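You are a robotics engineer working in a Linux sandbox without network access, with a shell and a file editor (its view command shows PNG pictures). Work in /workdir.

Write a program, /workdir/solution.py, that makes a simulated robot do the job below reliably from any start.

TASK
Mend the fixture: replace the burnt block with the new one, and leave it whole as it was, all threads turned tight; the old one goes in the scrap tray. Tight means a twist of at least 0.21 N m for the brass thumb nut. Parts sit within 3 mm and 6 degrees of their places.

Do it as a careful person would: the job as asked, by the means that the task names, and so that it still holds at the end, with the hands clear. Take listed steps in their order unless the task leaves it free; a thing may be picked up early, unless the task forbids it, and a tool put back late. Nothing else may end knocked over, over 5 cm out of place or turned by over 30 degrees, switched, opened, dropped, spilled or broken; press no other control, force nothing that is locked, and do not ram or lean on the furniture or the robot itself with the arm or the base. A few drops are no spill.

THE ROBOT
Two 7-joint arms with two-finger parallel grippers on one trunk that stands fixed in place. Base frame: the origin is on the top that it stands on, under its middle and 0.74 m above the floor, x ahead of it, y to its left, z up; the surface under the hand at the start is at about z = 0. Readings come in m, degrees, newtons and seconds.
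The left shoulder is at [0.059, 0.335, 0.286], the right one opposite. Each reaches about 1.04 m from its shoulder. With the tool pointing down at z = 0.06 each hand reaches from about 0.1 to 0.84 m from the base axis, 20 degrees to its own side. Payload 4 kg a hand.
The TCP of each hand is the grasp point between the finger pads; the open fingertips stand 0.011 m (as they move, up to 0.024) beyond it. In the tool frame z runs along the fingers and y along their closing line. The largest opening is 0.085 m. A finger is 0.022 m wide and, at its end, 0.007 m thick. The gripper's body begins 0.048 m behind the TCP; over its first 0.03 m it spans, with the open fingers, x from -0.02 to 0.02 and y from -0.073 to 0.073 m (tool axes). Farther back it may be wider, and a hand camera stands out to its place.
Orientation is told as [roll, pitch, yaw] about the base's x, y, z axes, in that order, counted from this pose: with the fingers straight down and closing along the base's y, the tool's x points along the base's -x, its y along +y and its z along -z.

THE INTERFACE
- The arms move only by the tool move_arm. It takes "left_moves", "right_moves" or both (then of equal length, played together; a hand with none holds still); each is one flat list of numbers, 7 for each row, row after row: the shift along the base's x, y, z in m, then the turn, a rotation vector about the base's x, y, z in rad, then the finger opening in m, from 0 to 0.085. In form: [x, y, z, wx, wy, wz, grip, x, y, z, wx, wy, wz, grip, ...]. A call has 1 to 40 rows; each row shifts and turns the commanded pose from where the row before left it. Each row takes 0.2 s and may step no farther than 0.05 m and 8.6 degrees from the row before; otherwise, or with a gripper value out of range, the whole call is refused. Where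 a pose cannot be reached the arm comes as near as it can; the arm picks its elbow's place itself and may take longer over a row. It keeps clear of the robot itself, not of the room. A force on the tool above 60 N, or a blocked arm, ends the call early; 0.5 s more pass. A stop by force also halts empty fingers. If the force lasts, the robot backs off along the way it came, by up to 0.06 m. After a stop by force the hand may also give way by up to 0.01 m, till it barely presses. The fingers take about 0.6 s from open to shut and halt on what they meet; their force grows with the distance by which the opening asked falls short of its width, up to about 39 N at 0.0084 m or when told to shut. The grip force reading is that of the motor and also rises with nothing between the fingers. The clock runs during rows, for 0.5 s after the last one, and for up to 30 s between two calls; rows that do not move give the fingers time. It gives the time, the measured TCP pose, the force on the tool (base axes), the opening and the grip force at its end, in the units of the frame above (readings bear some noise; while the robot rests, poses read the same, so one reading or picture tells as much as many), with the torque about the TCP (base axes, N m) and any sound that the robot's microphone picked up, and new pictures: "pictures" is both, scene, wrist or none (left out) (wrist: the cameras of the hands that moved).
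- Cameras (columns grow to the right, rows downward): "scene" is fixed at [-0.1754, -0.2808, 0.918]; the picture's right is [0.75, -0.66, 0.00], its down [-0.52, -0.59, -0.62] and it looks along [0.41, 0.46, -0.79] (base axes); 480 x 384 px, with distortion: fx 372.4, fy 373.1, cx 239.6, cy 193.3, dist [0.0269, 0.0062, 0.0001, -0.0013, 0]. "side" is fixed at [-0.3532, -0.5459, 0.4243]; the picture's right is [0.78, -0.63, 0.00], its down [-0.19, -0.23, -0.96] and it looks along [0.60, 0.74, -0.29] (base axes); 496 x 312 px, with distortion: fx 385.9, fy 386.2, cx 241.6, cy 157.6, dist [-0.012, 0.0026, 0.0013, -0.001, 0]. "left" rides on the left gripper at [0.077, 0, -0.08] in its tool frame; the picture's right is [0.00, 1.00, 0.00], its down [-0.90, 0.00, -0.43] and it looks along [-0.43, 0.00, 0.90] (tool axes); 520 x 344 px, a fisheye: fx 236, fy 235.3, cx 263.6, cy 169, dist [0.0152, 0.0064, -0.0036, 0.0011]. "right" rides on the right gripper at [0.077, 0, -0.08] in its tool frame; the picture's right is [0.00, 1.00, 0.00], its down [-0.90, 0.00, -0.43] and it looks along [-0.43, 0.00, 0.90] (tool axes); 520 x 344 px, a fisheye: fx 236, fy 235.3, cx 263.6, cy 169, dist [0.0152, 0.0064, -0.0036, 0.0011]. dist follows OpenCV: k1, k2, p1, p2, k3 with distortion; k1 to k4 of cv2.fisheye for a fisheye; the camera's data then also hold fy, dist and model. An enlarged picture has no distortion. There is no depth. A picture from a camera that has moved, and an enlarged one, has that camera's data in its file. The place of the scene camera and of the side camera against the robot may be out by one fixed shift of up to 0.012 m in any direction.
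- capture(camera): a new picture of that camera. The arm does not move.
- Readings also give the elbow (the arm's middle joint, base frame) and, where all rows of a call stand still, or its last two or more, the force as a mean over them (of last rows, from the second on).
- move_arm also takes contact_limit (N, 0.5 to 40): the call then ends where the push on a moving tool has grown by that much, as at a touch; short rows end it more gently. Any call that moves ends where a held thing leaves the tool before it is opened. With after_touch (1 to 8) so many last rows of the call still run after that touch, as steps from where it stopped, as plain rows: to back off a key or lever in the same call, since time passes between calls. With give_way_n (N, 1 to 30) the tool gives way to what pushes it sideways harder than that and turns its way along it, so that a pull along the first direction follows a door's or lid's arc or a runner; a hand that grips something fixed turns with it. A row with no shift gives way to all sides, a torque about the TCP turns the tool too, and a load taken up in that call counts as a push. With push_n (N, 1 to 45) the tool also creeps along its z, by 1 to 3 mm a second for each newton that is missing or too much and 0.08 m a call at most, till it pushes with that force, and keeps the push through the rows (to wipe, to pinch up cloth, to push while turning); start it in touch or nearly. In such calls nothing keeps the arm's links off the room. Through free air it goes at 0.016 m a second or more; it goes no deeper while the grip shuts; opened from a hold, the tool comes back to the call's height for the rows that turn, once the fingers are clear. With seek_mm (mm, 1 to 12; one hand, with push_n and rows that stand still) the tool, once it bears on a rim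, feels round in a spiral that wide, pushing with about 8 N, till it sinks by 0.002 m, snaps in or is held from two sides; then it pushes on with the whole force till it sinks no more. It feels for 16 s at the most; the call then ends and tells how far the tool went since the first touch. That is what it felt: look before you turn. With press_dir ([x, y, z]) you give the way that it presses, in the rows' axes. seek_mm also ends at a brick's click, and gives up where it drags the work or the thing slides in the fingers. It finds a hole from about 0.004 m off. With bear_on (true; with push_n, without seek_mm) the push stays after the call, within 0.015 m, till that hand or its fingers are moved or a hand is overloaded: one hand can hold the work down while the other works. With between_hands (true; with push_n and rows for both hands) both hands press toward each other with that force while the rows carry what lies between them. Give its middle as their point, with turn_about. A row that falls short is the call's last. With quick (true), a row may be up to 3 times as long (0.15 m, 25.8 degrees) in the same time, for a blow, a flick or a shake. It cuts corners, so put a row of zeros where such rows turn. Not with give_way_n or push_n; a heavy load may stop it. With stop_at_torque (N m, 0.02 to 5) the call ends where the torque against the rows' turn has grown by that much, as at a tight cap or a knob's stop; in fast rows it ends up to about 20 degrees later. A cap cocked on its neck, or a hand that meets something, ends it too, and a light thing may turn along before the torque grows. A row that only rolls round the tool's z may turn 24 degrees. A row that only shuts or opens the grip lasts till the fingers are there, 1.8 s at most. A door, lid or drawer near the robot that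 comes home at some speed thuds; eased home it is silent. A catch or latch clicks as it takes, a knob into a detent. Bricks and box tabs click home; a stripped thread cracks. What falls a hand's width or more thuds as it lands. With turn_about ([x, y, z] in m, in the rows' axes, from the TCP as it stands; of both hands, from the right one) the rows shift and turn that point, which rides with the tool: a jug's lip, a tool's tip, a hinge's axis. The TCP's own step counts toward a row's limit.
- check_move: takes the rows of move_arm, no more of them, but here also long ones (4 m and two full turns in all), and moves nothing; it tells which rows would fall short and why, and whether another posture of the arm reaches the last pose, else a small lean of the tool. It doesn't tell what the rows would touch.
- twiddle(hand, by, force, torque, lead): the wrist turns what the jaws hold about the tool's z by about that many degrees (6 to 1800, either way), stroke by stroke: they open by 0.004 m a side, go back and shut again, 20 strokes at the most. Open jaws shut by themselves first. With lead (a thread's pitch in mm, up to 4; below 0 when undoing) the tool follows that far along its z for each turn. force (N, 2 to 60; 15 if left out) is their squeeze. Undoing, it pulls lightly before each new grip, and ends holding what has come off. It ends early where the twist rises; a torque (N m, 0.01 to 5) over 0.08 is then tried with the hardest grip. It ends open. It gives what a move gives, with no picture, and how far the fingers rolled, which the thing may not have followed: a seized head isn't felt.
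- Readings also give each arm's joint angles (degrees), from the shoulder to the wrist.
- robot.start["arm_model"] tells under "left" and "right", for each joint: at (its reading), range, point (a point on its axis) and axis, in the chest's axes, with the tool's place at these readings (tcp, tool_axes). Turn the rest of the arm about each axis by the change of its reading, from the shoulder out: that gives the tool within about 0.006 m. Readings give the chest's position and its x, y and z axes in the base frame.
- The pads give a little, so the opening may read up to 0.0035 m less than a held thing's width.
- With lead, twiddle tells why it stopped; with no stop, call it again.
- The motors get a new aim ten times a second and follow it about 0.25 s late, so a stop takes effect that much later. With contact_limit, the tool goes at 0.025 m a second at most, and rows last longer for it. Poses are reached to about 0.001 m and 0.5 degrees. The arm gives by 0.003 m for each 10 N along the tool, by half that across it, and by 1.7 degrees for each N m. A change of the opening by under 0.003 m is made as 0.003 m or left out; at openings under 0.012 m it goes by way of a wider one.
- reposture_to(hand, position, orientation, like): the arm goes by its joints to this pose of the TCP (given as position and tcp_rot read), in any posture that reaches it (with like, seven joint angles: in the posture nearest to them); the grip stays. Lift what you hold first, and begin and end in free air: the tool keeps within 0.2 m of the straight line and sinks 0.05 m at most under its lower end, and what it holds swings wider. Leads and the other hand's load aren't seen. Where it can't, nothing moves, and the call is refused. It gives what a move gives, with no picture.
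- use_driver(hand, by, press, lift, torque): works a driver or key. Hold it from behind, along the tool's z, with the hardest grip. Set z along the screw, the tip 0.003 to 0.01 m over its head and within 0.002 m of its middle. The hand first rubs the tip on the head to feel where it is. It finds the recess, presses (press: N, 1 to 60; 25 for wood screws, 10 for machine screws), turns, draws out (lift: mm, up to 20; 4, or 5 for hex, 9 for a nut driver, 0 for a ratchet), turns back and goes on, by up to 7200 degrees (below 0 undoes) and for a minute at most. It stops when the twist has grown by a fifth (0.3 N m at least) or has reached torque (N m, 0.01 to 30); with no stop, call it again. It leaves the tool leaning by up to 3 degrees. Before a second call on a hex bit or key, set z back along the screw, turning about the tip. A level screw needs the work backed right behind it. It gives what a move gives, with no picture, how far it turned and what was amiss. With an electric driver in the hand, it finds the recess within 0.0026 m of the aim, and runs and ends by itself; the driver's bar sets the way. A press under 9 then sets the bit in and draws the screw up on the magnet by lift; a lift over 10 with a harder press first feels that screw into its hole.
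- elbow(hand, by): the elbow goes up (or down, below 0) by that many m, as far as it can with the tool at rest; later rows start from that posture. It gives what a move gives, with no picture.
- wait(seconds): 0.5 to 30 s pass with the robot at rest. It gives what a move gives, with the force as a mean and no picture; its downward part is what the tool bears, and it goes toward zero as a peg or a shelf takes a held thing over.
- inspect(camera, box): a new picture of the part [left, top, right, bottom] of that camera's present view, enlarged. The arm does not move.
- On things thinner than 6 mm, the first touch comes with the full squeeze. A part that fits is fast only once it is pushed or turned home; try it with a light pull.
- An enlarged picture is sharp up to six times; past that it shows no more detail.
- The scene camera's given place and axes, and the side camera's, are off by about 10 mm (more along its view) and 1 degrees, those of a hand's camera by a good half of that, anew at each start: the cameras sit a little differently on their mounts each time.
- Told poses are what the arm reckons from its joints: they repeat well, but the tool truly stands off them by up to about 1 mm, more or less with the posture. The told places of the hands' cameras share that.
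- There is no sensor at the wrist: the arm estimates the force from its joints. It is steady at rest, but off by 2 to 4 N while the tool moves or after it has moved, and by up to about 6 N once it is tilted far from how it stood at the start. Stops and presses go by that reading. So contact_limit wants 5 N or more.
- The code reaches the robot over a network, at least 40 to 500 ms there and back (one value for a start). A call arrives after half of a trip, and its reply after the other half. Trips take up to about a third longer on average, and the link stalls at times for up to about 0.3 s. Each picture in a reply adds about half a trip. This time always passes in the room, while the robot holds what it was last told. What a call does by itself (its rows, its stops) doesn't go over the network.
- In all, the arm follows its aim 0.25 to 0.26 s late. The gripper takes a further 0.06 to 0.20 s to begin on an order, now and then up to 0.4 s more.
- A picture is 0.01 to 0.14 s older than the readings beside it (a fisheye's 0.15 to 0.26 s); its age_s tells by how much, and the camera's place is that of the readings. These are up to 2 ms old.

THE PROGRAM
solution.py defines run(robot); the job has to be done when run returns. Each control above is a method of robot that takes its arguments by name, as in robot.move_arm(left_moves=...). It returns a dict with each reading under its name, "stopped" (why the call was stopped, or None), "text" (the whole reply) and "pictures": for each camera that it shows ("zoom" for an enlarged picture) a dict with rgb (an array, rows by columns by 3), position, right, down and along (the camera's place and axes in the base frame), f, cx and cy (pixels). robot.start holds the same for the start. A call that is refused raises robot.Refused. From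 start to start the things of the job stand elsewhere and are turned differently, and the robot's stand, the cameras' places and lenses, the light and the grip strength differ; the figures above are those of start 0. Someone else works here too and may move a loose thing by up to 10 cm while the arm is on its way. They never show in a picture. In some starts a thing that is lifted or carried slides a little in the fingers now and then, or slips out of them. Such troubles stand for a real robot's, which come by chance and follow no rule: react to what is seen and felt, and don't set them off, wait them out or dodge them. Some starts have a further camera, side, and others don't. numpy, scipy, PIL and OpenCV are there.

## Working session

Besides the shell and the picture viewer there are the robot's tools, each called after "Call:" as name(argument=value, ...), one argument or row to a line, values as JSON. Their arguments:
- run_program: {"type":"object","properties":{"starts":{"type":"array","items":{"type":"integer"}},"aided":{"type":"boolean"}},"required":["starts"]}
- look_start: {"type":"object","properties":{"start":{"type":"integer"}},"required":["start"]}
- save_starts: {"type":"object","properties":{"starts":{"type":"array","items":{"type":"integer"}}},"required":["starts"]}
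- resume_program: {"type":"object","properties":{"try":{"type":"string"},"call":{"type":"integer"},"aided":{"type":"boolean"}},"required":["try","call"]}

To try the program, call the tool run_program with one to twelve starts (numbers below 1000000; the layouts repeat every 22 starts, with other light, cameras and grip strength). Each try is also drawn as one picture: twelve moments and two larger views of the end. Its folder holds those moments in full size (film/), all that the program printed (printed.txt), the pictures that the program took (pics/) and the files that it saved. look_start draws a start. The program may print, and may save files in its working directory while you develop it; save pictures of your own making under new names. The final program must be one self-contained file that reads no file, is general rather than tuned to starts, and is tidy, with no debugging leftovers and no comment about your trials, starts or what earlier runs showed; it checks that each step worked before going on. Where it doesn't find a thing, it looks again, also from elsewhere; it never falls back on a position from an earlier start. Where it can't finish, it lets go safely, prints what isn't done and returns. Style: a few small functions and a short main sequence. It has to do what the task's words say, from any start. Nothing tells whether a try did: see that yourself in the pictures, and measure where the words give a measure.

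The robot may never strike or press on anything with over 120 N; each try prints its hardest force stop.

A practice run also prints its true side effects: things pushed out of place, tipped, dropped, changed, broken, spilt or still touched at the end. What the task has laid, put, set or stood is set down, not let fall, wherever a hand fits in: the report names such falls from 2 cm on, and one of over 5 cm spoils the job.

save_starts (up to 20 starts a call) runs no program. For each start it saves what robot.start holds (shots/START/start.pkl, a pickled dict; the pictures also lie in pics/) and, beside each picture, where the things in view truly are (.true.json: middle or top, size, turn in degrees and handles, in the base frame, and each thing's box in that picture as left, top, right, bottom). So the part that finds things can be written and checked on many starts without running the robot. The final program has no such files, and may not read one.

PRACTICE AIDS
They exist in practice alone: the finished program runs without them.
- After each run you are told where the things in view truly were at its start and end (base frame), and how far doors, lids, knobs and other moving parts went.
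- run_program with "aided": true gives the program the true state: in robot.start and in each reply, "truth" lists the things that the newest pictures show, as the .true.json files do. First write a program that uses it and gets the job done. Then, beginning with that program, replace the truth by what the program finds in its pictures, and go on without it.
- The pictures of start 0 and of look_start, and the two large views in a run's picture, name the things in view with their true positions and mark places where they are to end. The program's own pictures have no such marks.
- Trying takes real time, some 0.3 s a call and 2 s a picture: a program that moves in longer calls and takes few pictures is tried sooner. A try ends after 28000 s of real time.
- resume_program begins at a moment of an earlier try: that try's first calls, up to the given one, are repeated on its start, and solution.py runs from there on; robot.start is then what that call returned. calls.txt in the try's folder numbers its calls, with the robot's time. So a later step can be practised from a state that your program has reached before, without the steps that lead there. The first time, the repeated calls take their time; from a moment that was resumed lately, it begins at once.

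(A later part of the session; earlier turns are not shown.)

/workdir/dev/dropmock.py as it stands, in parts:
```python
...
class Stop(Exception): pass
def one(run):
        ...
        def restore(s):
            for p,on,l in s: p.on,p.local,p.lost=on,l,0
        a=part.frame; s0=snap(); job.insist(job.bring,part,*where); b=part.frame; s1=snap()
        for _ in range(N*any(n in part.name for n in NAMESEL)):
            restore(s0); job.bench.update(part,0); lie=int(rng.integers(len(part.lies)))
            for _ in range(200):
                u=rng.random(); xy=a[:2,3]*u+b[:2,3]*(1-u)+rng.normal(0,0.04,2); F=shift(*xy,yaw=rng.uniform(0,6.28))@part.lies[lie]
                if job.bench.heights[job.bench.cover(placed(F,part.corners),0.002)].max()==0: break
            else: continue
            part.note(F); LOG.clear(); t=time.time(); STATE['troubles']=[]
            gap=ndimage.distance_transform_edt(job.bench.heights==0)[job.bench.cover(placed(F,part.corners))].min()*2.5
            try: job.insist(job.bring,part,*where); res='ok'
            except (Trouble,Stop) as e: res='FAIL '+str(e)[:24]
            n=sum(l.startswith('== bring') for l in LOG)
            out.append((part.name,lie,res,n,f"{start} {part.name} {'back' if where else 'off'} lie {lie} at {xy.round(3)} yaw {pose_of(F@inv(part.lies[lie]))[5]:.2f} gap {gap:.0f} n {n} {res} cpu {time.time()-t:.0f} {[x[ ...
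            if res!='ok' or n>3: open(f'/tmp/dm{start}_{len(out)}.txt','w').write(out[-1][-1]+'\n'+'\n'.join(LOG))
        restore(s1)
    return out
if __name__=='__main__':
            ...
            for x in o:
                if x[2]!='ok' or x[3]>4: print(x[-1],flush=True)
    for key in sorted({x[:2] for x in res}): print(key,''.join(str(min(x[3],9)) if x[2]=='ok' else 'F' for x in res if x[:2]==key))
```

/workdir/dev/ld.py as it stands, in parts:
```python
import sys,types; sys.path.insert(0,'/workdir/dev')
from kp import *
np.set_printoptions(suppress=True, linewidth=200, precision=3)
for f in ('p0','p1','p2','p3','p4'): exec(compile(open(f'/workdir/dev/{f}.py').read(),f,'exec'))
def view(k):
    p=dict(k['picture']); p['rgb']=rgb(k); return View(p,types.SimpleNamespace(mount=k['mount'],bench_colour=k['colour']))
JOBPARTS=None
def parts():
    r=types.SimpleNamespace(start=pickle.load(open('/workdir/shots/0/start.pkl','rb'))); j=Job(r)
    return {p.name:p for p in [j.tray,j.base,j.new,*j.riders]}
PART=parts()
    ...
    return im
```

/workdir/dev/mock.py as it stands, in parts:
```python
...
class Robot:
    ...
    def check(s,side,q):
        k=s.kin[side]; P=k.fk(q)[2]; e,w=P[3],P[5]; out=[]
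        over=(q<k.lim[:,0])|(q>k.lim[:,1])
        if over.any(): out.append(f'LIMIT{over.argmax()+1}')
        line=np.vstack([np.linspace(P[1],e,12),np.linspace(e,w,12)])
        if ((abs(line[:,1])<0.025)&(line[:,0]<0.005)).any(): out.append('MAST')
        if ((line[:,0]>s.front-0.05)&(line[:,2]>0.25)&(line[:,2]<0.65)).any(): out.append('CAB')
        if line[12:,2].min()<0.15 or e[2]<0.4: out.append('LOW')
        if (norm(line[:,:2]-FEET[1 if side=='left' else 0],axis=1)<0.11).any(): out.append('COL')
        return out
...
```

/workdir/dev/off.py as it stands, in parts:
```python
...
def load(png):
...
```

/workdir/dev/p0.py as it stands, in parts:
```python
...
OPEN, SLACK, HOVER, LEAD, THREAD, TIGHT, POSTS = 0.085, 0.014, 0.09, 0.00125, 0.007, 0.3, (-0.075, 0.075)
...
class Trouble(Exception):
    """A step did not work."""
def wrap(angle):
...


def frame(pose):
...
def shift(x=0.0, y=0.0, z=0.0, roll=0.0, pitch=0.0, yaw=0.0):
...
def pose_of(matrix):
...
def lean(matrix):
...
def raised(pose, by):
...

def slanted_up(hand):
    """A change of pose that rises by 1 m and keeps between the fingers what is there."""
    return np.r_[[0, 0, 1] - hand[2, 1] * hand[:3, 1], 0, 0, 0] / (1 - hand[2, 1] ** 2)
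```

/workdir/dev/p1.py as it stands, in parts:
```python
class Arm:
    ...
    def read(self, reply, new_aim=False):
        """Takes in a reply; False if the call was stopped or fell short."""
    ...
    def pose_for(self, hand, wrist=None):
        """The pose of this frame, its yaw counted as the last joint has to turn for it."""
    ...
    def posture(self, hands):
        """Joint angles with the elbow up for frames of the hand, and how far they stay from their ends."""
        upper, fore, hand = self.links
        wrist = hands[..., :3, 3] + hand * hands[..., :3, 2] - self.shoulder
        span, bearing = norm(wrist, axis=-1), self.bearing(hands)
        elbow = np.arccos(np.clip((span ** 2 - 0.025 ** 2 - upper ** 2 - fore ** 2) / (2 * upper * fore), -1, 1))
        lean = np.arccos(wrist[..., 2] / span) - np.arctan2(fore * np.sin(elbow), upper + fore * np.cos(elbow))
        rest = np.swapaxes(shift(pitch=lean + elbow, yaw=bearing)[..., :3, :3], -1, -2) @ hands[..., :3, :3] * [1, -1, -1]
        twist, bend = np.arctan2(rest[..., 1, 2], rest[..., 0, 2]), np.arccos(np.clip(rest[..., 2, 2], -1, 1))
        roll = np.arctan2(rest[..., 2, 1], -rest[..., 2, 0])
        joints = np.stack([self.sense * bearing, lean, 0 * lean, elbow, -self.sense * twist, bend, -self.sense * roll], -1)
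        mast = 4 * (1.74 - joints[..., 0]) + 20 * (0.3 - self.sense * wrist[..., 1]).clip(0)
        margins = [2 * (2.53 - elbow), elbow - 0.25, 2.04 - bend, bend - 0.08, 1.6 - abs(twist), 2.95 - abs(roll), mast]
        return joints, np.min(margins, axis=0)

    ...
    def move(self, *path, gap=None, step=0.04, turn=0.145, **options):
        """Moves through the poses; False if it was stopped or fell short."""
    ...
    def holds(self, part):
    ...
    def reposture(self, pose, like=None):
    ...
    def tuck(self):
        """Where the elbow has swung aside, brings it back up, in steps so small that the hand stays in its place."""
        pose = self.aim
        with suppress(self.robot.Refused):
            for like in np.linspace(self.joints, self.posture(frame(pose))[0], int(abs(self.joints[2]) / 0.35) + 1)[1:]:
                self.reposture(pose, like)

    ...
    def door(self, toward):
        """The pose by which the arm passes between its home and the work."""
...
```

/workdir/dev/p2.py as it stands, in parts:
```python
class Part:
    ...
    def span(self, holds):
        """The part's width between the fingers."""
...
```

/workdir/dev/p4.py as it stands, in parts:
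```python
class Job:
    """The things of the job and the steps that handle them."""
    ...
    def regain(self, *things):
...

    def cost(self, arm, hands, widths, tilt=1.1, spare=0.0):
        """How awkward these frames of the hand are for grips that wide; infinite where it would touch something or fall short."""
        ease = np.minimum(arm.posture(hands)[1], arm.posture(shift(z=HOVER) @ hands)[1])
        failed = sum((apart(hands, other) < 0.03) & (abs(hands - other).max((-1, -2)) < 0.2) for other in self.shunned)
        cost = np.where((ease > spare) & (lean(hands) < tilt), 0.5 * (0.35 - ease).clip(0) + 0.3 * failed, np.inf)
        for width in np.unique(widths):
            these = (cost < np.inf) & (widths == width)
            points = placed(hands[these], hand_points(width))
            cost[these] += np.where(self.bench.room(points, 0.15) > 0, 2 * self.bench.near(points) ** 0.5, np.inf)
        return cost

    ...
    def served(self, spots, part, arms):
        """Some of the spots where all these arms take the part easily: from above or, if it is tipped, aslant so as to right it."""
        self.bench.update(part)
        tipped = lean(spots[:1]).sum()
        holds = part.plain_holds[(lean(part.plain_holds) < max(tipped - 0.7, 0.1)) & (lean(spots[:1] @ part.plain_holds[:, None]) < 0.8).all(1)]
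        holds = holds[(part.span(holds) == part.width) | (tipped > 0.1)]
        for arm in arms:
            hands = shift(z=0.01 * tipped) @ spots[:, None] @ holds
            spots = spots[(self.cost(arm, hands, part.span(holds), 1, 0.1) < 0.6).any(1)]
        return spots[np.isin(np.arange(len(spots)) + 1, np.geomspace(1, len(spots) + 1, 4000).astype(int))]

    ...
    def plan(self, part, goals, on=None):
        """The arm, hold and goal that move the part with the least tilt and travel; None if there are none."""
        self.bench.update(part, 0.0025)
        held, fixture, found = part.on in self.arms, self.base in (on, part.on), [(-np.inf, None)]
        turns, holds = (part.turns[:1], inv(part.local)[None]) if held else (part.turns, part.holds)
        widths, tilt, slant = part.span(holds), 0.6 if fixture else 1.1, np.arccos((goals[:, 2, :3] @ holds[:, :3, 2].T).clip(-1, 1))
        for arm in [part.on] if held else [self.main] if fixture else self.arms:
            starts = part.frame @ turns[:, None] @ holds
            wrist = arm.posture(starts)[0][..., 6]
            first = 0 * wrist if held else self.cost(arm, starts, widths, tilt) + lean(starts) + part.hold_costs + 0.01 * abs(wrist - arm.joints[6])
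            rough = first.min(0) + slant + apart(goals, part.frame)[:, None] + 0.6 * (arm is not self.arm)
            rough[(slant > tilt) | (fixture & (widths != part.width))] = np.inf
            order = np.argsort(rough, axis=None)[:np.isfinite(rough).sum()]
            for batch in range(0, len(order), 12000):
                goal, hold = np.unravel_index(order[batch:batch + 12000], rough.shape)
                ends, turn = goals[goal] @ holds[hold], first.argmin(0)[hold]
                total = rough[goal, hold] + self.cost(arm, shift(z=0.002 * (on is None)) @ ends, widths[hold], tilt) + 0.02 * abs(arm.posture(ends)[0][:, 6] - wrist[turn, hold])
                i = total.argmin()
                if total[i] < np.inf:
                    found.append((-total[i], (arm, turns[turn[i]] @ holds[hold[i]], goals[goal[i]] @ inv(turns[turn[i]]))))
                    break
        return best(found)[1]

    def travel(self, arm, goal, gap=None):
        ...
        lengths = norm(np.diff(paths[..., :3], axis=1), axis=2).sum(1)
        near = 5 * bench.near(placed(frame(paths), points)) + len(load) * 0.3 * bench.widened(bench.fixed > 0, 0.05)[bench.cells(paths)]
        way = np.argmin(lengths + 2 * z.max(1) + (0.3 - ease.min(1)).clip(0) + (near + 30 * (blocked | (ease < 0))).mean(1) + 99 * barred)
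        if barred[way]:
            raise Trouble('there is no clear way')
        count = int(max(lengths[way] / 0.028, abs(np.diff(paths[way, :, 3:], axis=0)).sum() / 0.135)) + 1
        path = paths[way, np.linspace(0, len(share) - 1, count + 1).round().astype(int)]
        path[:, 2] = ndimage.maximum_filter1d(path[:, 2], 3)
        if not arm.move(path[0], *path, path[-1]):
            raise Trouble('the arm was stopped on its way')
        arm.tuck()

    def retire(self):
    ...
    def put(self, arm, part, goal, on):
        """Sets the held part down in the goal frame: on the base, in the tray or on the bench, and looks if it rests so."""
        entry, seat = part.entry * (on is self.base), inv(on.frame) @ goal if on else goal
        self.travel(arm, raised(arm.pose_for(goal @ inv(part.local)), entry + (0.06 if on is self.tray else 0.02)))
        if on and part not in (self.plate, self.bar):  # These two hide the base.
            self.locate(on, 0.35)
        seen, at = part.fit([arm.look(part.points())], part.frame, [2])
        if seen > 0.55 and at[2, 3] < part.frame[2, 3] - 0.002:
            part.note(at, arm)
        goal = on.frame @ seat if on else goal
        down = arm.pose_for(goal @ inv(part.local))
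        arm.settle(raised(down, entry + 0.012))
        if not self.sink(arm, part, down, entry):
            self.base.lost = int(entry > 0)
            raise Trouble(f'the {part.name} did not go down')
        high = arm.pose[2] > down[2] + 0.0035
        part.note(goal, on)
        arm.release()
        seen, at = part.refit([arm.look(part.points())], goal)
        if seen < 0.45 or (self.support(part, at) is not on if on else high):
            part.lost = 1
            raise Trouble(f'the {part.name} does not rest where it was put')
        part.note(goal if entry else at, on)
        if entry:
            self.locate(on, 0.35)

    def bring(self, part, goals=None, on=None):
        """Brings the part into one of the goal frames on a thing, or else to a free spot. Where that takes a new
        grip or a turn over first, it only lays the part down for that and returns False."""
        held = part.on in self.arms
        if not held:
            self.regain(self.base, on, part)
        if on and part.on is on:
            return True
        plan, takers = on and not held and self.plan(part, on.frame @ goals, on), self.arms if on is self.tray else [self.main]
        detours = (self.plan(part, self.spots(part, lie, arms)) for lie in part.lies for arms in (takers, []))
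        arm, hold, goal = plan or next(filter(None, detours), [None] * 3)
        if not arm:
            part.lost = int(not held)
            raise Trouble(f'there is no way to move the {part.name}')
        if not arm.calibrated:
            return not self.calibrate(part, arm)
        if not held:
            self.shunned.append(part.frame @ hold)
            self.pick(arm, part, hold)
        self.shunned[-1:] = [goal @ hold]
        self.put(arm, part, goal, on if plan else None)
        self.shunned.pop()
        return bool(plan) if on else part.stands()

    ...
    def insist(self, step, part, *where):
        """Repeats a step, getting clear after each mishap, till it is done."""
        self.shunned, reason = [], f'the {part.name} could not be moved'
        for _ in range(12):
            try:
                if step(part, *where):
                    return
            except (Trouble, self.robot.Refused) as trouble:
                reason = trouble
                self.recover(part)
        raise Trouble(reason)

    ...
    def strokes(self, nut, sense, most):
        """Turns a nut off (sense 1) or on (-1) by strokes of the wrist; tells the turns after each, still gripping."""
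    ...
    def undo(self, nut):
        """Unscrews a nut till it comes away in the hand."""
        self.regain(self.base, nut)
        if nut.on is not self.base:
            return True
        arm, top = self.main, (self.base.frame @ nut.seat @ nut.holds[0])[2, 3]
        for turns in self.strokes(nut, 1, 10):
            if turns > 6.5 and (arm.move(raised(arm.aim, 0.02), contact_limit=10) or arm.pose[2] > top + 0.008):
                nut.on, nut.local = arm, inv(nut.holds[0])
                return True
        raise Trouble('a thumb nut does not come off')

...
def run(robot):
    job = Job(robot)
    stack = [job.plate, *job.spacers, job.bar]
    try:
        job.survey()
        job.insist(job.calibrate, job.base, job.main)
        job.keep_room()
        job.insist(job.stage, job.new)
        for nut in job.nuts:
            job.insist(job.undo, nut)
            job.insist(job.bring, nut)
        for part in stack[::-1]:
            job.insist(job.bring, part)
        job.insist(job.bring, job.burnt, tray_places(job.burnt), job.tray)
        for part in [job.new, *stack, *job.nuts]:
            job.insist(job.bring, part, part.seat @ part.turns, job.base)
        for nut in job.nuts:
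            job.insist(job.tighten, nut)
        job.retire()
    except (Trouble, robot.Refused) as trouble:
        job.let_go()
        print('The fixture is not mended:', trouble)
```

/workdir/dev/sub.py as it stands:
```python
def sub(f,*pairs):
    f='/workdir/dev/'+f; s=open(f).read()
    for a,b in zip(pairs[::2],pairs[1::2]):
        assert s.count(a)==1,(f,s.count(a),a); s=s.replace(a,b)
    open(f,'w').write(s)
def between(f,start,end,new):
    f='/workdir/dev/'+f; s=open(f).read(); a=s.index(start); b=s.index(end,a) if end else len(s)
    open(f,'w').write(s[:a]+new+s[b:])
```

```bash
cd /workdir; python3 - <<'E'
import sys; sys.path.insert(0,'dev')
from sub import *
sub('p1.py',"""        pose = self.aim
        with suppress(self.robot.Refused):
            for like in np.linspace(self.joints, self.posture(frame(pose))[0], int(abs(self.joints[2]) / 0.35) + 1)[1:]:
""","""        pose, swing = self.aim, abs(self.joints[2])
        with suppress(self.robot.Refused):
            for like in np.linspace(self.joints, self.posture(frame(pose))[0], (swing > 0.27) * int(swing / 0.42 + 2))[1:]:
""","mast = 4 * (1.74","mast = 2 * (1.74")
sub('p4.py',"""        if not arm.move(path[0], *path, path[-1]):
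            raise Trouble('the arm was stopped on its way')
        arm.tuck()
""","""        for leg in np.array_split(path, len(path) // 14 + 1):
            if not arm.move(*leg, leg[-1]):
                raise Trouble('the arm was stopped on its way')
            arm.tuck()
""","0.5 * (0.35 - ease).clip(0)","(0.35 - ease).clip(0)","+ 0.02 * abs(arm.posture(ends)","+ 0.04 * abs(arm.posture(ends)")
# nuts come off inside bring
sub('p4.py',"""        if on and part.on is on:
            return True
""","""        if on and part.on is on:
            return True
        if part in self.nuts and part.on is self.base:
            return self.undo(part)
""","""        \"\"\"Unscrews a nut till it comes away in the hand.\"\"\"
        self.regain(self.base, nut)
        if nut.on is not self.base:
            return True
        arm, top = self.main, (self.base.frame @ nut.seat @ nut.holds[0])[2, 3]
        for turns in self.strokes(nut, 1, 10):
            if turns > 6.5 and""","""        \"\"\"Unscrews a nut till it comes away in the hand.\"\"\"
        arm, top, left = self.main, (self.base.frame @ nut.seat @ nut.holds[0])[2, 3], (nut.seat - nut.local)[2, 3]
        for turns in self.strokes(nut, 1, 10):
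            if turns > 0.9 + left / LEAD and""","""inv(nut.holds[0])
                return True
""","""inv(nut.holds[0])
                return
""","""        for nut in job.nuts:
            job.insist(job.undo, nut)
            job.insist(job.bring, nut)
        for part in stack[::-1]:
""","""        for part in [*job.nuts, *stack[::-1]]:
""","""Where that takes a new
        grip or a turn over first, it only lays the part down for that and returns False.""","""Where that takes
        unscrewing, a new grip or a turn over first, it does only that and returns nothing true.""")
E
time python3 dev/mock.py 025_start28 026_start30 026_start31 025_start34 012_start21 025_start33 025_start22 025_start32 | cut -c1-200 | sed 's/troubles \[\]//; s/\.[0-9]* / /'
```

```text
28 llrrrrrrrrrrrrrr [15, 15, 30] ['10/-0', '8/-1', '8/6'] [] rc 12 4 main ri t 1800  cpu 35
30 llrrrrrrrrrrrrrr [30] ['6/2', '6/1', '22/-6'] [] rc 11 5 main ri t 1855  cpu 34
31 llrrrrrrrrrrrrrr [15] ['7/2', '16/-2', '10/-0'] [] rc 24 6 main ri t 2347  cpu 34
34 llrnrrrrrrrrrrrrr ['-'] ['5/2', '12/1', '7/0'] [] rc 31 5 main ri t 2166  cpu 33
21 llrrrrrrrrrrrrrr [] ['11/2', '8/-1', '10/1'] [] rc 9 5 main ri t 1386  cpu 35
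33 lllllllllllllll [15] ['6/2', '17/-2', '9/3'] [] rc 16 6 main le t 1520  cpu 34
22 llrnrrrnrrrrrrrrrr [15, 15, '-', '-'] ['8/2', '10/3', '8/6'] [] rc 27 6 main ri t 2136  cpu 34
32 llllllllllllllll [15] ['18/-4', '11/2', '8/-2'] ['MAST'] rc 22 4 main le t 1963 troubles ['the arm was stopped on its way'] cpu 34
real	2m17.503s
user	4m12.253s
sys	0m18.097s
```

```bash
cd /workdir; python3 - <<'E'
import sys; sys.path.insert(0,'dev')
from sub import *
sub('dropmock.py',"STATE['troubles']=[]\n","STATE['troubles']=[]; r.events.clear()\n","{[x[:20] for x in STATE['troubles'][:2]]}","{[x[:20] for x in STATE['troubles'][:2]]} {r.events[:4]}",
"if res!='ok' or n>3:","if res!='ok' or n>3 or r.events:","if x[2]!='ok' or x[3]>4:","if x[2]!='ok' or x[3]>4 or not x[-1].endswith('[]'):",
"        restore(s1)\n","            if part.on in job.arms or res!='ok': job.arm.reposture(job.arm.door(job.base.frame))\n        restore(s1)\n")
E
rm -f /tmp/dm*.txt; time timeout 570 python3 dev/dropmock.py 025_start22,025_start23,025_start27,026_start31,026_start38,026_start46 nut 3 2>&1 | cut -c1-200
```

```text
22 thumb nut off lie 3 at [0.036 0.173] yaw 2.88 gap 73 n 6 ok cpu 13 ['the arm was stopped ', 'the arm was stopped '] ['MAST', 'MAST', 'MAST']
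22 thumb nut off lie 1 at [0.074 0.165] yaw 0.65 gap 38 n 8 ok cpu 9 ['the arm was stopped ', 'the arm was stopped '] ['MAST', 'MAST', 'MAST', 'MAST']
22 thumb nut off lie 2 at [0.004 0.126] yaw 2.59 gap 32 n 6 ok cpu 7 ['the arm was stopped ', 'the arm was stopped '] ['MAST', 'MAST', 'MAST', 'MAST']
22 thumb nut off lie 3 at [0.062 0.128] yaw -2.57 gap 12 n 12 FAIL the arm was stopped on i cpu 20 ['the arm was stopped ', 'the arm was stopped '] ['MAST', 'MAST', 'MAST', 'MAST']
22 thumb nut off lie 3 at [0.123 0.22 ] yaw -0.89 gap 5 n 2 FAIL  cpu 3 ['there is no way to m', ''] []
22 thumb nut back lie 1 at [0.123 0.233] yaw -2.82 gap 12 n 2 FAIL  cpu 4 ['there is no way to m', ''] []
22 thumb nut back lie 1 at [0.116 0.232] yaw 2.11 gap 18 n 2 FAIL  cpu 4 ['there is no way to m', ''] []
22 thumb nut back lie 3 at [0.043 0.177] yaw -0.34 gap 68 n 8 ok cpu 15 ['the arm was stopped ', 'the arm was stopped '] ['MAST', 'MAST', 'CAB', 'MAST']
22 thumb nut back lie 2 at [0.126 0.139] yaw 1.89 gap 19 n 7 ok cpu 9 ['the arm was stopped ', 'the arm was stopped '] ['MAST', 'MAST', 'MAST', 'MAST']
23 thumb nut off lie 2 at [0.237 0.146] yaw 0.40 gap 65 n 5 ok cpu 7 ['the fingers met some', 'the arm was stopped '] ['LOW', 'MAST', 'MAST']
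23 thumb nut off lie 1 at [ 0.345 -0.156] yaw -2.17 gap 48 n 12 FAIL there is no clear way cpu 10 ['there is no clear wa', 'there is no clear wa'] []
23 thumb nut off lie 1 at [ 0.339 -0.197] yaw -2.30 gap 42 n 4 ok cpu 6 ['there is no clear wa', 'there is no clear wa'] ['LOW']
23 thumb nut off lie 2 at [ 0.189 -0.194] yaw 1.01 gap 22 n 12 FAIL there is no clear way cpu 10 ['there is no clear wa', 'there is no clear wa'] []
23 thumb nut back lie 2 at [0.183 0.247] yaw 0.79 gap 74 n 12 FAIL there is no clear way cpu 10 ['there is no clear wa', 'there is no clear wa'] []
23 thumb nut back lie 1 at [0.161 0.324] yaw -1.71 gap 20 n 5 ok cpu 8 ['the arm was stopped ', 'the arm was stopped '] ['MAST', 'LOW', 'MAST']
23 thumb nut back lie 3 at [ 0.331 -0.126] yaw -0.21 gap 42 n 6 ok cpu 12 ['the arm was stopped ', 'the arm was stopped '] ['MAST', 'LOW', 'MAST']
23 thumb nut back lie 1 at [ 0.271 -0.182] yaw 0.36 gap 18 n 7 ok cpu 10 ['the arm was stopped ', 'the arm was stopped '] ['MAST', 'MAST', 'LOW', 'LOW']
27 thumb nut off lie 2 at [0.246 0.195] yaw 1.84 gap 28 n 2 ok cpu 2 ['the arm was stopped '] ['LOW']
27 thumb nut off lie 3 at [0.191 0.145] yaw -0.59 gap 5 n 12 FAIL there is no way to move  cpu 18 ['the arm was stopped ', 'the arm was stopped '] ['MAST', 'MAST']
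27 thumb nut off lie 2 at [0.114 0.051] yaw 0.18 gap 40 n 3 ok cpu 6 ['the arm was stopped '] ['LOW']
27 thumb nut off lie 3 at [0.124 0.116] yaw 0.70 gap 62 n 12 FAIL there is no way to move  cpu 15 ['the arm was stopped ', 'there is no way to m'] ['MAST']
27 thumb nut back lie 2 at [0.217 0.258] yaw 2.19 gap 85 n 12 FAIL the arm was stopped on i cpu 18 ['the arm was stopped ', 'the arm was stopped '] ['MAST', 'MAST', 'MAST', 'MAST']
27 thumb nut back lie 3 at [0.258 0.23 ] yaw 1.40 gap 64 n 6 ok cpu 10 ['there is no clear wa', 'the arm was stopped '] ['MAST']
27 thumb nut back lie 2 at [0.271 0.215] yaw 0.03 gap 51 n 6 ok cpu 9 ['the arm was stopped ', 'the arm was stopped '] ['MAST', 'MAST', 'MAST']
27 thumb nut back lie 3 at [0.042 0.141] yaw 1.12 gap 68 n 12 FAIL the arm was stopped on i cpu 27 ['the arm was stopped ', 'the arm was stopped '] ['LOW', 'LIMIT6', 'LIMIT6', 'LIMIT6']
27 thumb nut back lie 3 at [0.081 0.138] yaw 0.33 gap 77 n 12 FAIL there is no way to move  cpu 17 ['the arm was stopped ', 'there is no way to m'] ['MAST']
31 thumb nut off lie 2 at [0.335 0.314] yaw -0.14 gap 12 n 2 FAIL  cpu 4 ['there is no way to m', ''] []
31 thumb nut off lie 3 at [0.329 0.32 ] yaw -1.86 gap 20 n 12 FAIL there is no clear way cpu 17 ['there is no clear wa', 'there is no clear wa'] ['DEV']
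31 thumb nut off lie 1 at [0.308 0.1  ] yaw -0.92 gap 15 n 12 FAIL there is no clear way cpu 11 ['there is no clear wa', 'there is no clear wa'] []
31 thumb nut off lie 2 at [0.239 0.069] yaw -2.53 gap 10 n 2 FAIL  cpu 5 ['there is no way to m', ''] []
31 thumb nut back lie 1 at [0.255 0.252] yaw -1.31 gap 40 n 12 FAIL there is no clear way cpu 11 ['there is no clear wa', 'there is no clear wa'] []
31 thumb nut back lie 2 at [0.279 0.296] yaw 2.61 gap 30 n 12 FAIL there is no clear way cpu 11 ['there is no clear wa', 'there is no clear wa'] []
31 thumb nut back lie 1 at [0.286 0.324] yaw 2.45 gap 46 n 12 FAIL there is no clear way cpu 11 ['there is no clear wa', 'there is no clear wa'] []
31 thumb nut back lie 2 at [0.239 0.038] yaw -3.01 gap 9 n 12 FAIL there is no clear way cpu 11 ['there is no clear wa', 'there is no clear wa'] []
31 thumb nut back lie 2 at [0.269 0.069] yaw -0.37 gap 35 n 12 FAIL there is no clear way cpu 11 ['there is no clear wa', 'there is no clear wa'] []
31 thumb nut back lie 3 at [0.241 0.075] yaw 1.40 gap 10 n 12 FAIL there is no clear way cpu 25 ['there is no clear wa', 'there is no clear wa'] []
38 thumb nut off lie 1 at [0.238 0.365] yaw 2.75 gap 47 n 2 ok cpu 4 [] ['DEV']
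38 thumb nut off lie 3 at [0.23  0.026] yaw 1.28 gap 13 n 4 ok cpu 9 ['the arm was stopped '] ['MAST']
38 thumb nut back lie 2 at [0.256 0.347] yaw -2.63 gap 38 n 3 ok cpu 6 [] ['DEV']
38 thumb nut back lie 2 at [0.272 0.283] yaw -1.63 gap 44 n 12 FAIL there is no clear way cpu 9 ['there is no clear wa', 'there is no clear wa'] []
38 thumb nut back lie 3 at [0.25  0.143] yaw 0.93 gap 20 n 12 FAIL there is no clear way cpu 15 ['there is no clear wa', 'there is no clear wa'] []
46 thumb nut back lie 3 at [0.089 0.765] yaw 3.08 gap 76 n 5 ok cpu 7 ['there is no clear wa', 'the arm was stopped '] ['MAST']
46 thumb nut back lie 1 at [0.086 0.481] yaw -0.61 gap 8 n 2 FAIL  cpu 5 ['there is no way to m', ''] []
('thumb nut', 0) 11111111111111
('thumb nut', 1) 38FFF4573FFF21223F
('thumb nut', 2) 6275FF23F6FFFFF123F1223
('thumb nut', 3) 6FF86F4F6FFFF4F25
real	6m18.818s
user	11m16.261s
sys	0m46.040s
```

```bash
cd /workdir; python3 - <<'E'
import sys; sys.path.insert(0,'dev')
from sub import *
sub('p0.py','''def slanted_up(hand):''','''def eased(hands):
    """Frames of the hand for laying a part down: steep ones lean less, and the part tips the rest of the way."""
    steep = abs(hands[..., 2, 0]) > 0.6
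    return shift(z=0.003 * steep) @ hands @ shift(pitch=0.26 * steep * np.sign(hands[..., 2, 0]))


def slanted_up(hand):''')
sub('p1.py',"""        mast = 2 * (1.74""","""        outward = hands[..., :2, 3] - self.shoulder[:2]
        upright = np.arctan2(hands[..., 1, 0], hands[..., 0, 0]) + np.pi - np.arctan2(outward[..., 1], outward[..., 0])
        roll = np.maximum(abs(roll), abs(wrap(upright + roll) - roll))  # The last joint has to allow for straightening the hand.
        mast = 2 * (1.74""","2.95 - abs(roll)","2.95 - roll")
sub('p4.py',"tilt=1.1, spare","tilt=0.8, spare","(0.35 - ease).clip(0) + 0.3","(0.35 - ease).clip(0) * (1 + 4 * lean(hands)) + 0.3",
"""        tipped = lean(spots[:1]).sum()
        holds = part.plain_holds[(lean(part.plain_holds) < max(tipped - 0.7, 0.1)) & (lean(spots[:1] @ part.plain_holds[:, None]) < 0.8).all(1)]
        holds = holds[(part.span(holds) == part.width) | (tipped > 0.1)]
        for arm in arms:
            hands = shift(z=0.01 * tipped) @ spots[:, None] @ holds
            spots = spots[(self.cost(arm, hands, part.span(holds), 1, 0.1) < 0.6).any(1)]
""","""        for arm in arms * (len(spots) > 0):
            holds, tipped, slope = part.plain_holds, lean(spots[0]), (spots[0] @ part.plain_holds)[:, 2]
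            if tipped > 0.1:
                holds = holds[(lean(holds) < tipped - 0.45) & (slope[:, 2] > 0.7) & ((slope[:, 0] < -0.6) | (abs(slope[:, 0] - 0.5) < 0.1))]
            else:
                holds = holds[(lean(holds) < 0.1) & (part.span(holds) == part.width)]
            cost = self.cost(arm, shift(z=0.003 * tipped) @ spots[:, None] @ holds, part.span(holds), spare=0.1 + 0.06 * tipped)
            spots = spots[(cost < 0.6).any(1)]
            if not len(spots):
                break
""","0.6 if fixture else 1.1","0.6 if fixture else 0.8","rough[(slant > tilt) |","rough[(slant > tilt + 0.3 * (on is None)) |",
"ends, turn = goals[goal] @ holds[hold],","ends, turn = eased(goals[goal] @ holds[hold]),",
"raised(arm.pose_for(goal @ inv(part.local)), entry +","raised(arm.pose_for(eased(goal @ inv(part.local))), entry +",
"down = arm.pose_for(goal @ inv(part.local))","down = arm.pose_for(eased(goal @ inv(part.local)))",
"self.shunned[-1:] = [goal @ hold]","self.shunned[-1:] = [eased(goal @ hold)]","for _ in range(12):","for _ in range(16):")
E
python3 - <<'E'
exec(open('/workdir/dev/ld.py').read())
a=Job(types.SimpleNamespace(start=pickle.load(open('/workdir/shots/0/start.pkl','rb')))).arms
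print(pose_of(eased(shift(pitch=1.05))),pose_of(eased(shift(pitch=-0.79))), a[1].posture(shift(.2,0,.1,yaw=1.5)), a[0].posture(shift(.2,0,.1,yaw=-0.6)))
E
rm -f /tmp/dm*.txt; time timeout 570 python3 dev/dropmock.py 025_start22,025_start23,025_start27,026_start31,026_start38,026_start46 nut 3 2>&1 | sed 's/thumb nut//; s/the arm was stopped /stop/g; s/there is no clear wa/noclear/g; s/there is no way to m/noway/g' | cut -c1-150
```

```text
[0.    0.    0.003 0.    0.79  0.   ] [ 0.     0.     0.003  0.    -0.53   0.   ] (array([ 1.169,  0.437,  0.   ,  2.096,  0.   ,  0.608, -2.811]), np.float64(0.13909659997685697)) (array([ 1.169,  0.437,  0.   ,  2.096, -0.   ,  0.608,  2.572]), np.float64(0.3777180928435566))
22  off lie 1 at [0.074 0.165] yaw 0.65 gap 38 n 4 ok cpu 6 ['stop', 'stop'] ['MAST', 'MAST']
22  off lie 2 at [0.004 0.126] yaw 2.59 gap 32 n 16 FAIL stopon i cpu 17 ['stop', 'stop'] ['MAST', 'MAST', 'MAST', 'MAST']
22  off lie 3 at [0.123 0.22 ] yaw -0.89 gap 5 n 2 FAIL  cpu 3 ['noway', ''] []
22  back lie 1 at [0.123 0.233] yaw -2.82 gap 12 n 2 FAIL  cpu 4 ['noway', ''] []
22  back lie 1 at [0.116 0.232] yaw 2.11 gap 18 n 2 FAIL  cpu 4 ['noway', ''] []
22  back lie 3 at [0.043 0.177] yaw -0.34 gap 68 n 5 ok cpu 7 ['stop', 'the fingers met some'] ['MAST', 'MAST', 'MAST']
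22  back lie 2 at [0.126 0.139] yaw 1.89 gap 19 n 7 ok cpu 8 ['stop', 'stop'] ['MAST', 'MAST', 'MAST', 'MAST']
23  off lie 1 at [ 0.339 -0.197] yaw -2.30 gap 42 n 16 FAIL stopon i cpu 18 ['stop', 'the thumb nut does n'] ['LOW', 'LOW', 'LIMIT4', 'LIMIT4']
23  back lie 2 at [0.183 0.247] yaw 0.79 gap 74 n 16 FAIL stopon i cpu 11 ['stop', 'stop'] ['LOW', 'LOW', 'LOW', 'LOW']
23  back lie 1 at [0.161 0.324] yaw -1.71 gap 20 n 4 ok cpu 7 ['stop'] ['MAST']
23  back lie 3 at [ 0.331 -0.126] yaw -0.21 gap 42 n 3 ok cpu 6 [] ['DEV']
23  back lie 1 at [ 0.271 -0.182] yaw 0.36 gap 18 n 5 ok cpu 7 ['stop', 'stop'] ['MAST', 'MAST']
27  off lie 3 at [0.191 0.145] yaw -0.59 gap 5 n 3 ok cpu 6 ['stop'] ['MAST']
27  off lie 3 at [0.014 0.084] yaw 1.69 gap 10 n 5 ok cpu 12 ['noclear'] []
27  back lie 2 at [0.217 0.258] yaw 2.19 gap 85 n 16 FAIL stopon i cpu 12 ['stop', 'stop'] ['MAST', 'MAST', 'MAST', 'MAST']
27  back lie 2 at [0.271 0.215] yaw 0.03 gap 51 n 16 FAIL stopon i cpu 12 ['stop', 'stop'] ['MAST', 'MAST', 'MAST', 'MAST']
31  off lie 2 at [0.335 0.314] yaw -0.14 gap 12 n 2 FAIL  cpu 4 ['noway', ''] []
31  off lie 2 at [0.239 0.069] yaw -2.53 gap 10 n 2 FAIL  cpu 4 ['noway', ''] []
38  off lie 1 at [0.238 0.365] yaw 2.75 gap 47 n 2 ok cpu 4 [] ['DEV']
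38  off lie 3 at [0.23  0.026] yaw 1.28 gap 13 n 16 FAIL the thumb nut did not go cpu 12 ['stop', 'stop'] ['LOW', 'LOW', 'LOW', 'LOW']
38  back lie 2 at [0.272 0.283] yaw -1.63 gap 44 n 16 FAIL the thumb nut did not go cpu 11 ['stop', 'the thumb nut did no'] ['LOW', 'LOW', 'LOW', 'LOW
46  off lie 3 at [0.038 0.719] yaw -3.07 gap 47 n 4 ok cpu 8 ['stop'] ['CAB']
46  back lie 1 at [0.086 0.481] yaw -0.61 gap 8 n 2 FAIL  cpu 4 ['noway', ''] []
('', 0) 11111111111111
('', 1) 24FF2F45323321323F
('', 2) F2722F11FFFF333123F1233
('', 3) 22F5335233344F443
real	4m45.992s
user	8m38.163s
sys	0m38.184s
```

```bash
cd /workdir; for f in $(grep -l "FAIL stop\|FAIL the arm\|FAIL the thumb" /tmp/dm*.txt); do echo $f; grep -E "^plan|EVENT" $f | sed 's/  */ /g; s/\. / /g; s/\[ /[/g' | sed -n '1,4p;9,10p' | cut -c1-130; done | head -60
```

```text
/tmp/dm22_4.txt
plan 0 none
plan 1558 none
plan 110 right from [0 0.13 0.03 0 0 -0.55] to [-0.02 0.17 0.03 0 0 3.14]
EVENT ['MAST'] right [0.032 0.145 0.064] [0 0 -103.] [106 40 20 100 -19 43 0.]
plan 111 right from [0.03 0.14 0.13 0 0 -1.68] to [-0.02 0.17 0.03 0 0 2.75]
EVENT ['MAST'] right [0.027 0.16 0.08 ] [0 0 -176.] [107 40 20 96 -18 47 -74.]
/tmp/dm23_5.txt
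plan 408 none
plan 1537 none
plan 184 left from [0.34 -0.2 0.03 0 0.26 -2.3 ] to [0.2 -0.44 0.03 -0 0.26 1.57]
EVENT ['LOW'] left [0.205 -0.441 0.049] [0 15 90.] [71 75 -35 30 33 65 2.]
EVENT ['LIMIT4'] left [0.238 -0.441 0.198] [0 15 113.] [78 73 5 2 -3 91 -10.]
EVENT ['LIMIT4', 'LOW'] left [0.256 -0.452 0.181] [0 15 113.] [76 80 5 -12 -3 97 -9.]
/tmp/dm23_7.txt
plan 16 none
plan 820 left from [0.19 0.26 0.04 0 -0.52 -2.35] to [0.31 -0.54 0.02 -0 1.05 1.57]
EVENT ['LOW'] left [0.31 -0.545 0.058] [0 45 90.] [65 77 -18 35 -4 28 31.]
plan 820 left from [0.31 -0.51 0.14 0 0.7 1.59] to [0.26 -0.56 0.02 0 1.05 1.57]
plan 820 left from [0.29 -0.54 0.13 0 0.79 1.57] to [0.26 -0.56 0.02 0 1.05 1.57]
EVENT ['LOW'] left [0.258 -0.562 0.068] [0 45 90.] [74 75 3 35 -29 29 36.]
/tmp/dm27_7.txt
plan 16 none
plan 564 none
plan 1593 none
plan 224 right from [0.22 0.26 0.03 -0 0 2.19] to [0.26 0.27 0.03 0 0 -2.75]
EVENT ['MAST'] right [0.257 0.265 0.054] [0 -45 22.] [103 55 21 94 59 30 58.]
plan 564 right from [0.26 0.27 0.13 0 -0.65 0.39] to [0.29 0.27 0.02 0 -1.05 0.39]
/tmp/dm27_9.txt
plan 16 none
plan 564 none
plan 1593 none
plan 224 right from [0.27 0.21 0.03 -0 0 0.03] to [0.24 0.29 0.03 0 0 -1.18]
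EVENT ['MAST'] right [0.257 0.265 0.054] [0 -45 22.] [107 56 27 94 51 26 63.]
plan 564 right from [0.26 0.27 0.13 0 -0.65 0.39] to [0.29 0.27 0.02 0 -1.05 0.39]
/tmp/dm38_11.txt
plan 16 none
plan 614 left from [0.27 0.27 0.03 0 -0.52 1.52] to [0.31 -0.53 0.02 -0 1.05 1.57]
EVENT ['LOW'] left [0.31 -0.533 0.048] [-0 45 90.] [66 75 -8 40 -23 25 42.]
plan 629 left from [0.31 -0.51 0.12 -0 0.7 1.58] to [0.28 -0.55 0.02 0 1.05 1.57]
EVENT ['LOW'] left [0.31 -0.533 0.051] [0 45 90.] [66 75 -8 40 -23 25 42.]
plan 629 left from [0.31 -0.53 0.12 0 0.79 1.57] to [0.28 -0.55 0.02 0 1.05 1.57]
/tmp/dm38_6.txt
plan 394 none
plan 1619 none
plan 325 right from [0.24 0.01 0.03 0 0.52 -1.07] to [0.31 -0.28 0.03 0 -1.05 1.57]
plan 394 left from [0.31 -0.24 0.03 0 -0.52 -1.57] to [0.31 -0.53 0.02 -0 1.05 1.57]
EVENT ['LOW'] left [0.31 -0.533 0.036] [-0 45 90.] [66 76 -9 40 -22 24 42.]
EVENT ['LOW'] left [0.31 -0.533 0.051] [-0 45 90.] [66 75 -8 40 -22 25 41.]
```

```bash
cd /workdir; python3 - <<'E'
import sys; sys.path.insert(0,'dev')
from sub import *
sub('p1.py',"""        pose, swing = self.aim, abs(self.joints[2])
        with suppress(self.robot.Refused):
            for like in np.linspace(self.joints, self.posture(frame(pose))[0], (swing""","""        pose, goal = self.aim, self.posture(frame(self.aim))[0]
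        if goal[0] > 1.35 and goal[1] > 0.3:
            goal[::2] += [-0.2, -0.3, 0.15, 0.1]  # Reaching across, it stays ahead of the mast.
        swing = abs(self.joints[2] - goal[2])
        with suppress(self.robot.Refused):
            for like in np.linspace(self.joints, goal, (swing""","elbow - 0.25,","elbow - 0.5,")
sub('mock.py',"e[2]<0.4","e[2]<0.33")
E
cat > dev/dm.sh <<'E'
#!/bin/bash
cd /workdir; rm -f /tmp/dm*.txt; timeout 575 python3 dev/dropmock.py "$@" 2>&1 | sed 's/thumb nut//; s/the arm was stopped /stop/g; s/there is no clear wa/noclear/g; s/there is no way to m/noway/g; s/cpu [0-9]*//' | cut -c1-130
E
chmod +x dev/dm.sh; dev/dm.sh 025_start22,025_start23,025_start27,026_start31,026_start38,026_start46 nut 3
```

```text
22  off lie 3 at [0.036 0.173] yaw 2.88 gap 73 n 3 ok  ['stop'] ['CAB']
22  off lie 1 at [0.074 0.165] yaw 0.65 gap 38 n 3 ok  ['stop'] ['DEV', 'MAST']
22  off lie 2 at [0.004 0.126] yaw 2.59 gap 32 n 4 ok  ['stop', 'stop'] ['MAST', 'MAST']
22  off lie 3 at [0.123 0.22 ] yaw -0.89 gap 5 n 2 FAIL   ['noway', ''] []
22  back lie 1 at [0.123 0.233] yaw -2.82 gap 12 n 2 FAIL   ['noway', ''] []
22  back lie 1 at [0.116 0.232] yaw 2.11 gap 18 n 2 FAIL   ['noway', ''] []
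22  back lie 3 at [0.043 0.177] yaw -0.34 gap 68 n 4 ok  ['stop'] ['MAST']
22  back lie 2 at [0.126 0.139] yaw 1.89 gap 19 n 4 ok  ['stop'] ['MAST']
23  back lie 1 at [0.161 0.324] yaw -1.71 gap 20 n 4 ok  ['stop'] ['MAST']
23  back lie 3 at [ 0.331 -0.126] yaw -0.21 gap 42 n 3 ok  [] ['DEV']
23  back lie 1 at [ 0.271 -0.182] yaw 0.36 gap 18 n 4 ok  ['stop'] ['MAST']
27  off lie 2 at [0.246 0.195] yaw 1.84 gap 28 n 2 ok  ['stop'] ['CAB']
27  off lie 3 at [0.014 0.084] yaw 1.69 gap 10 n 5 ok  ['noclear'] []
27  back lie 2 at [0.217 0.258] yaw 2.19 gap 85 n 5 ok  ['stop', 'stop'] ['MAST', 'MAST']
27  back lie 2 at [0.271 0.215] yaw 0.03 gap 51 n 4 ok  ['stop'] ['MAST']
31  off lie 3 at [0.278 0.075] yaw 1.79 gap 46 n 4 ok  ['stop'] ['MAST']
31  back lie 1 at [0.224 0.174] yaw 0.54 gap 12 n 2 FAIL   ['noway', ''] []
46  off lie 3 at [0.038 0.719] yaw -3.07 gap 47 n 4 ok  ['stop'] ['CAB']
46  back lie 1 at [0.086 0.481] yaw -0.61 gap 8 n 2 FAIL   ['noway', ''] []
('', 0) 111111111111111
('', 1) 23FF2244323F3222323F
('', 2) 42422221541212331233
('', 3) 32F43252333443343
```

```bash
cd /workdir; ls; ls dev; wc -l dev/p*.py; cat dev/build.sh; cat dev/all.txt
```

```text
__pycache__
dev
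pics
runs
shots
solution.py
start0
all.txt
build.sh
colour.py
dbg.py
dm.sh
drop.py
dropmock.py
e7.py
e8.py
exp_meet.py
firststop.sh
keep_solution.py
kin.py
kp.py
lay.py
ld.py
lg.sh
meet.py
mock.py
mockjob.py
mont.py
off.py
old
old2
old3
old4
old5
old6
p0.py
p1.py
p2.py
p3.py
p4.py
p_arm.py
post.py
reach.py
sub.py
swing.py
v.png
v2.png
   98 dev/p0.py
  138 dev/p1.py
  137 dev/p2.py
  112 dev/p3.py
  464 dev/p4.py
  154 dev/p_arm.py
   23 dev/post.py
 1126 total
#!/bin/bash
# build.sh [final]: solution.py with or without the debug wrappers
cd /workdir; cat dev/p0.py dev/p1.py dev/p2.py dev/p3.py dev/p4.py > solution.py; wc -l solution.py
[ "$1" = final ] || cat dev/dbg.py $1 >> solution.py; python3 -m py_compile solution.py
025_start22 025_start23 026_start46 025_start25 025_start26 025_start27 025_start28 025_start29 026_start30 026_start31 025_start32 025_start33 025_start34 026_start35 025_start36 026_start37 026_start38 019_start17 025_start40 026_start41 012_start21
```

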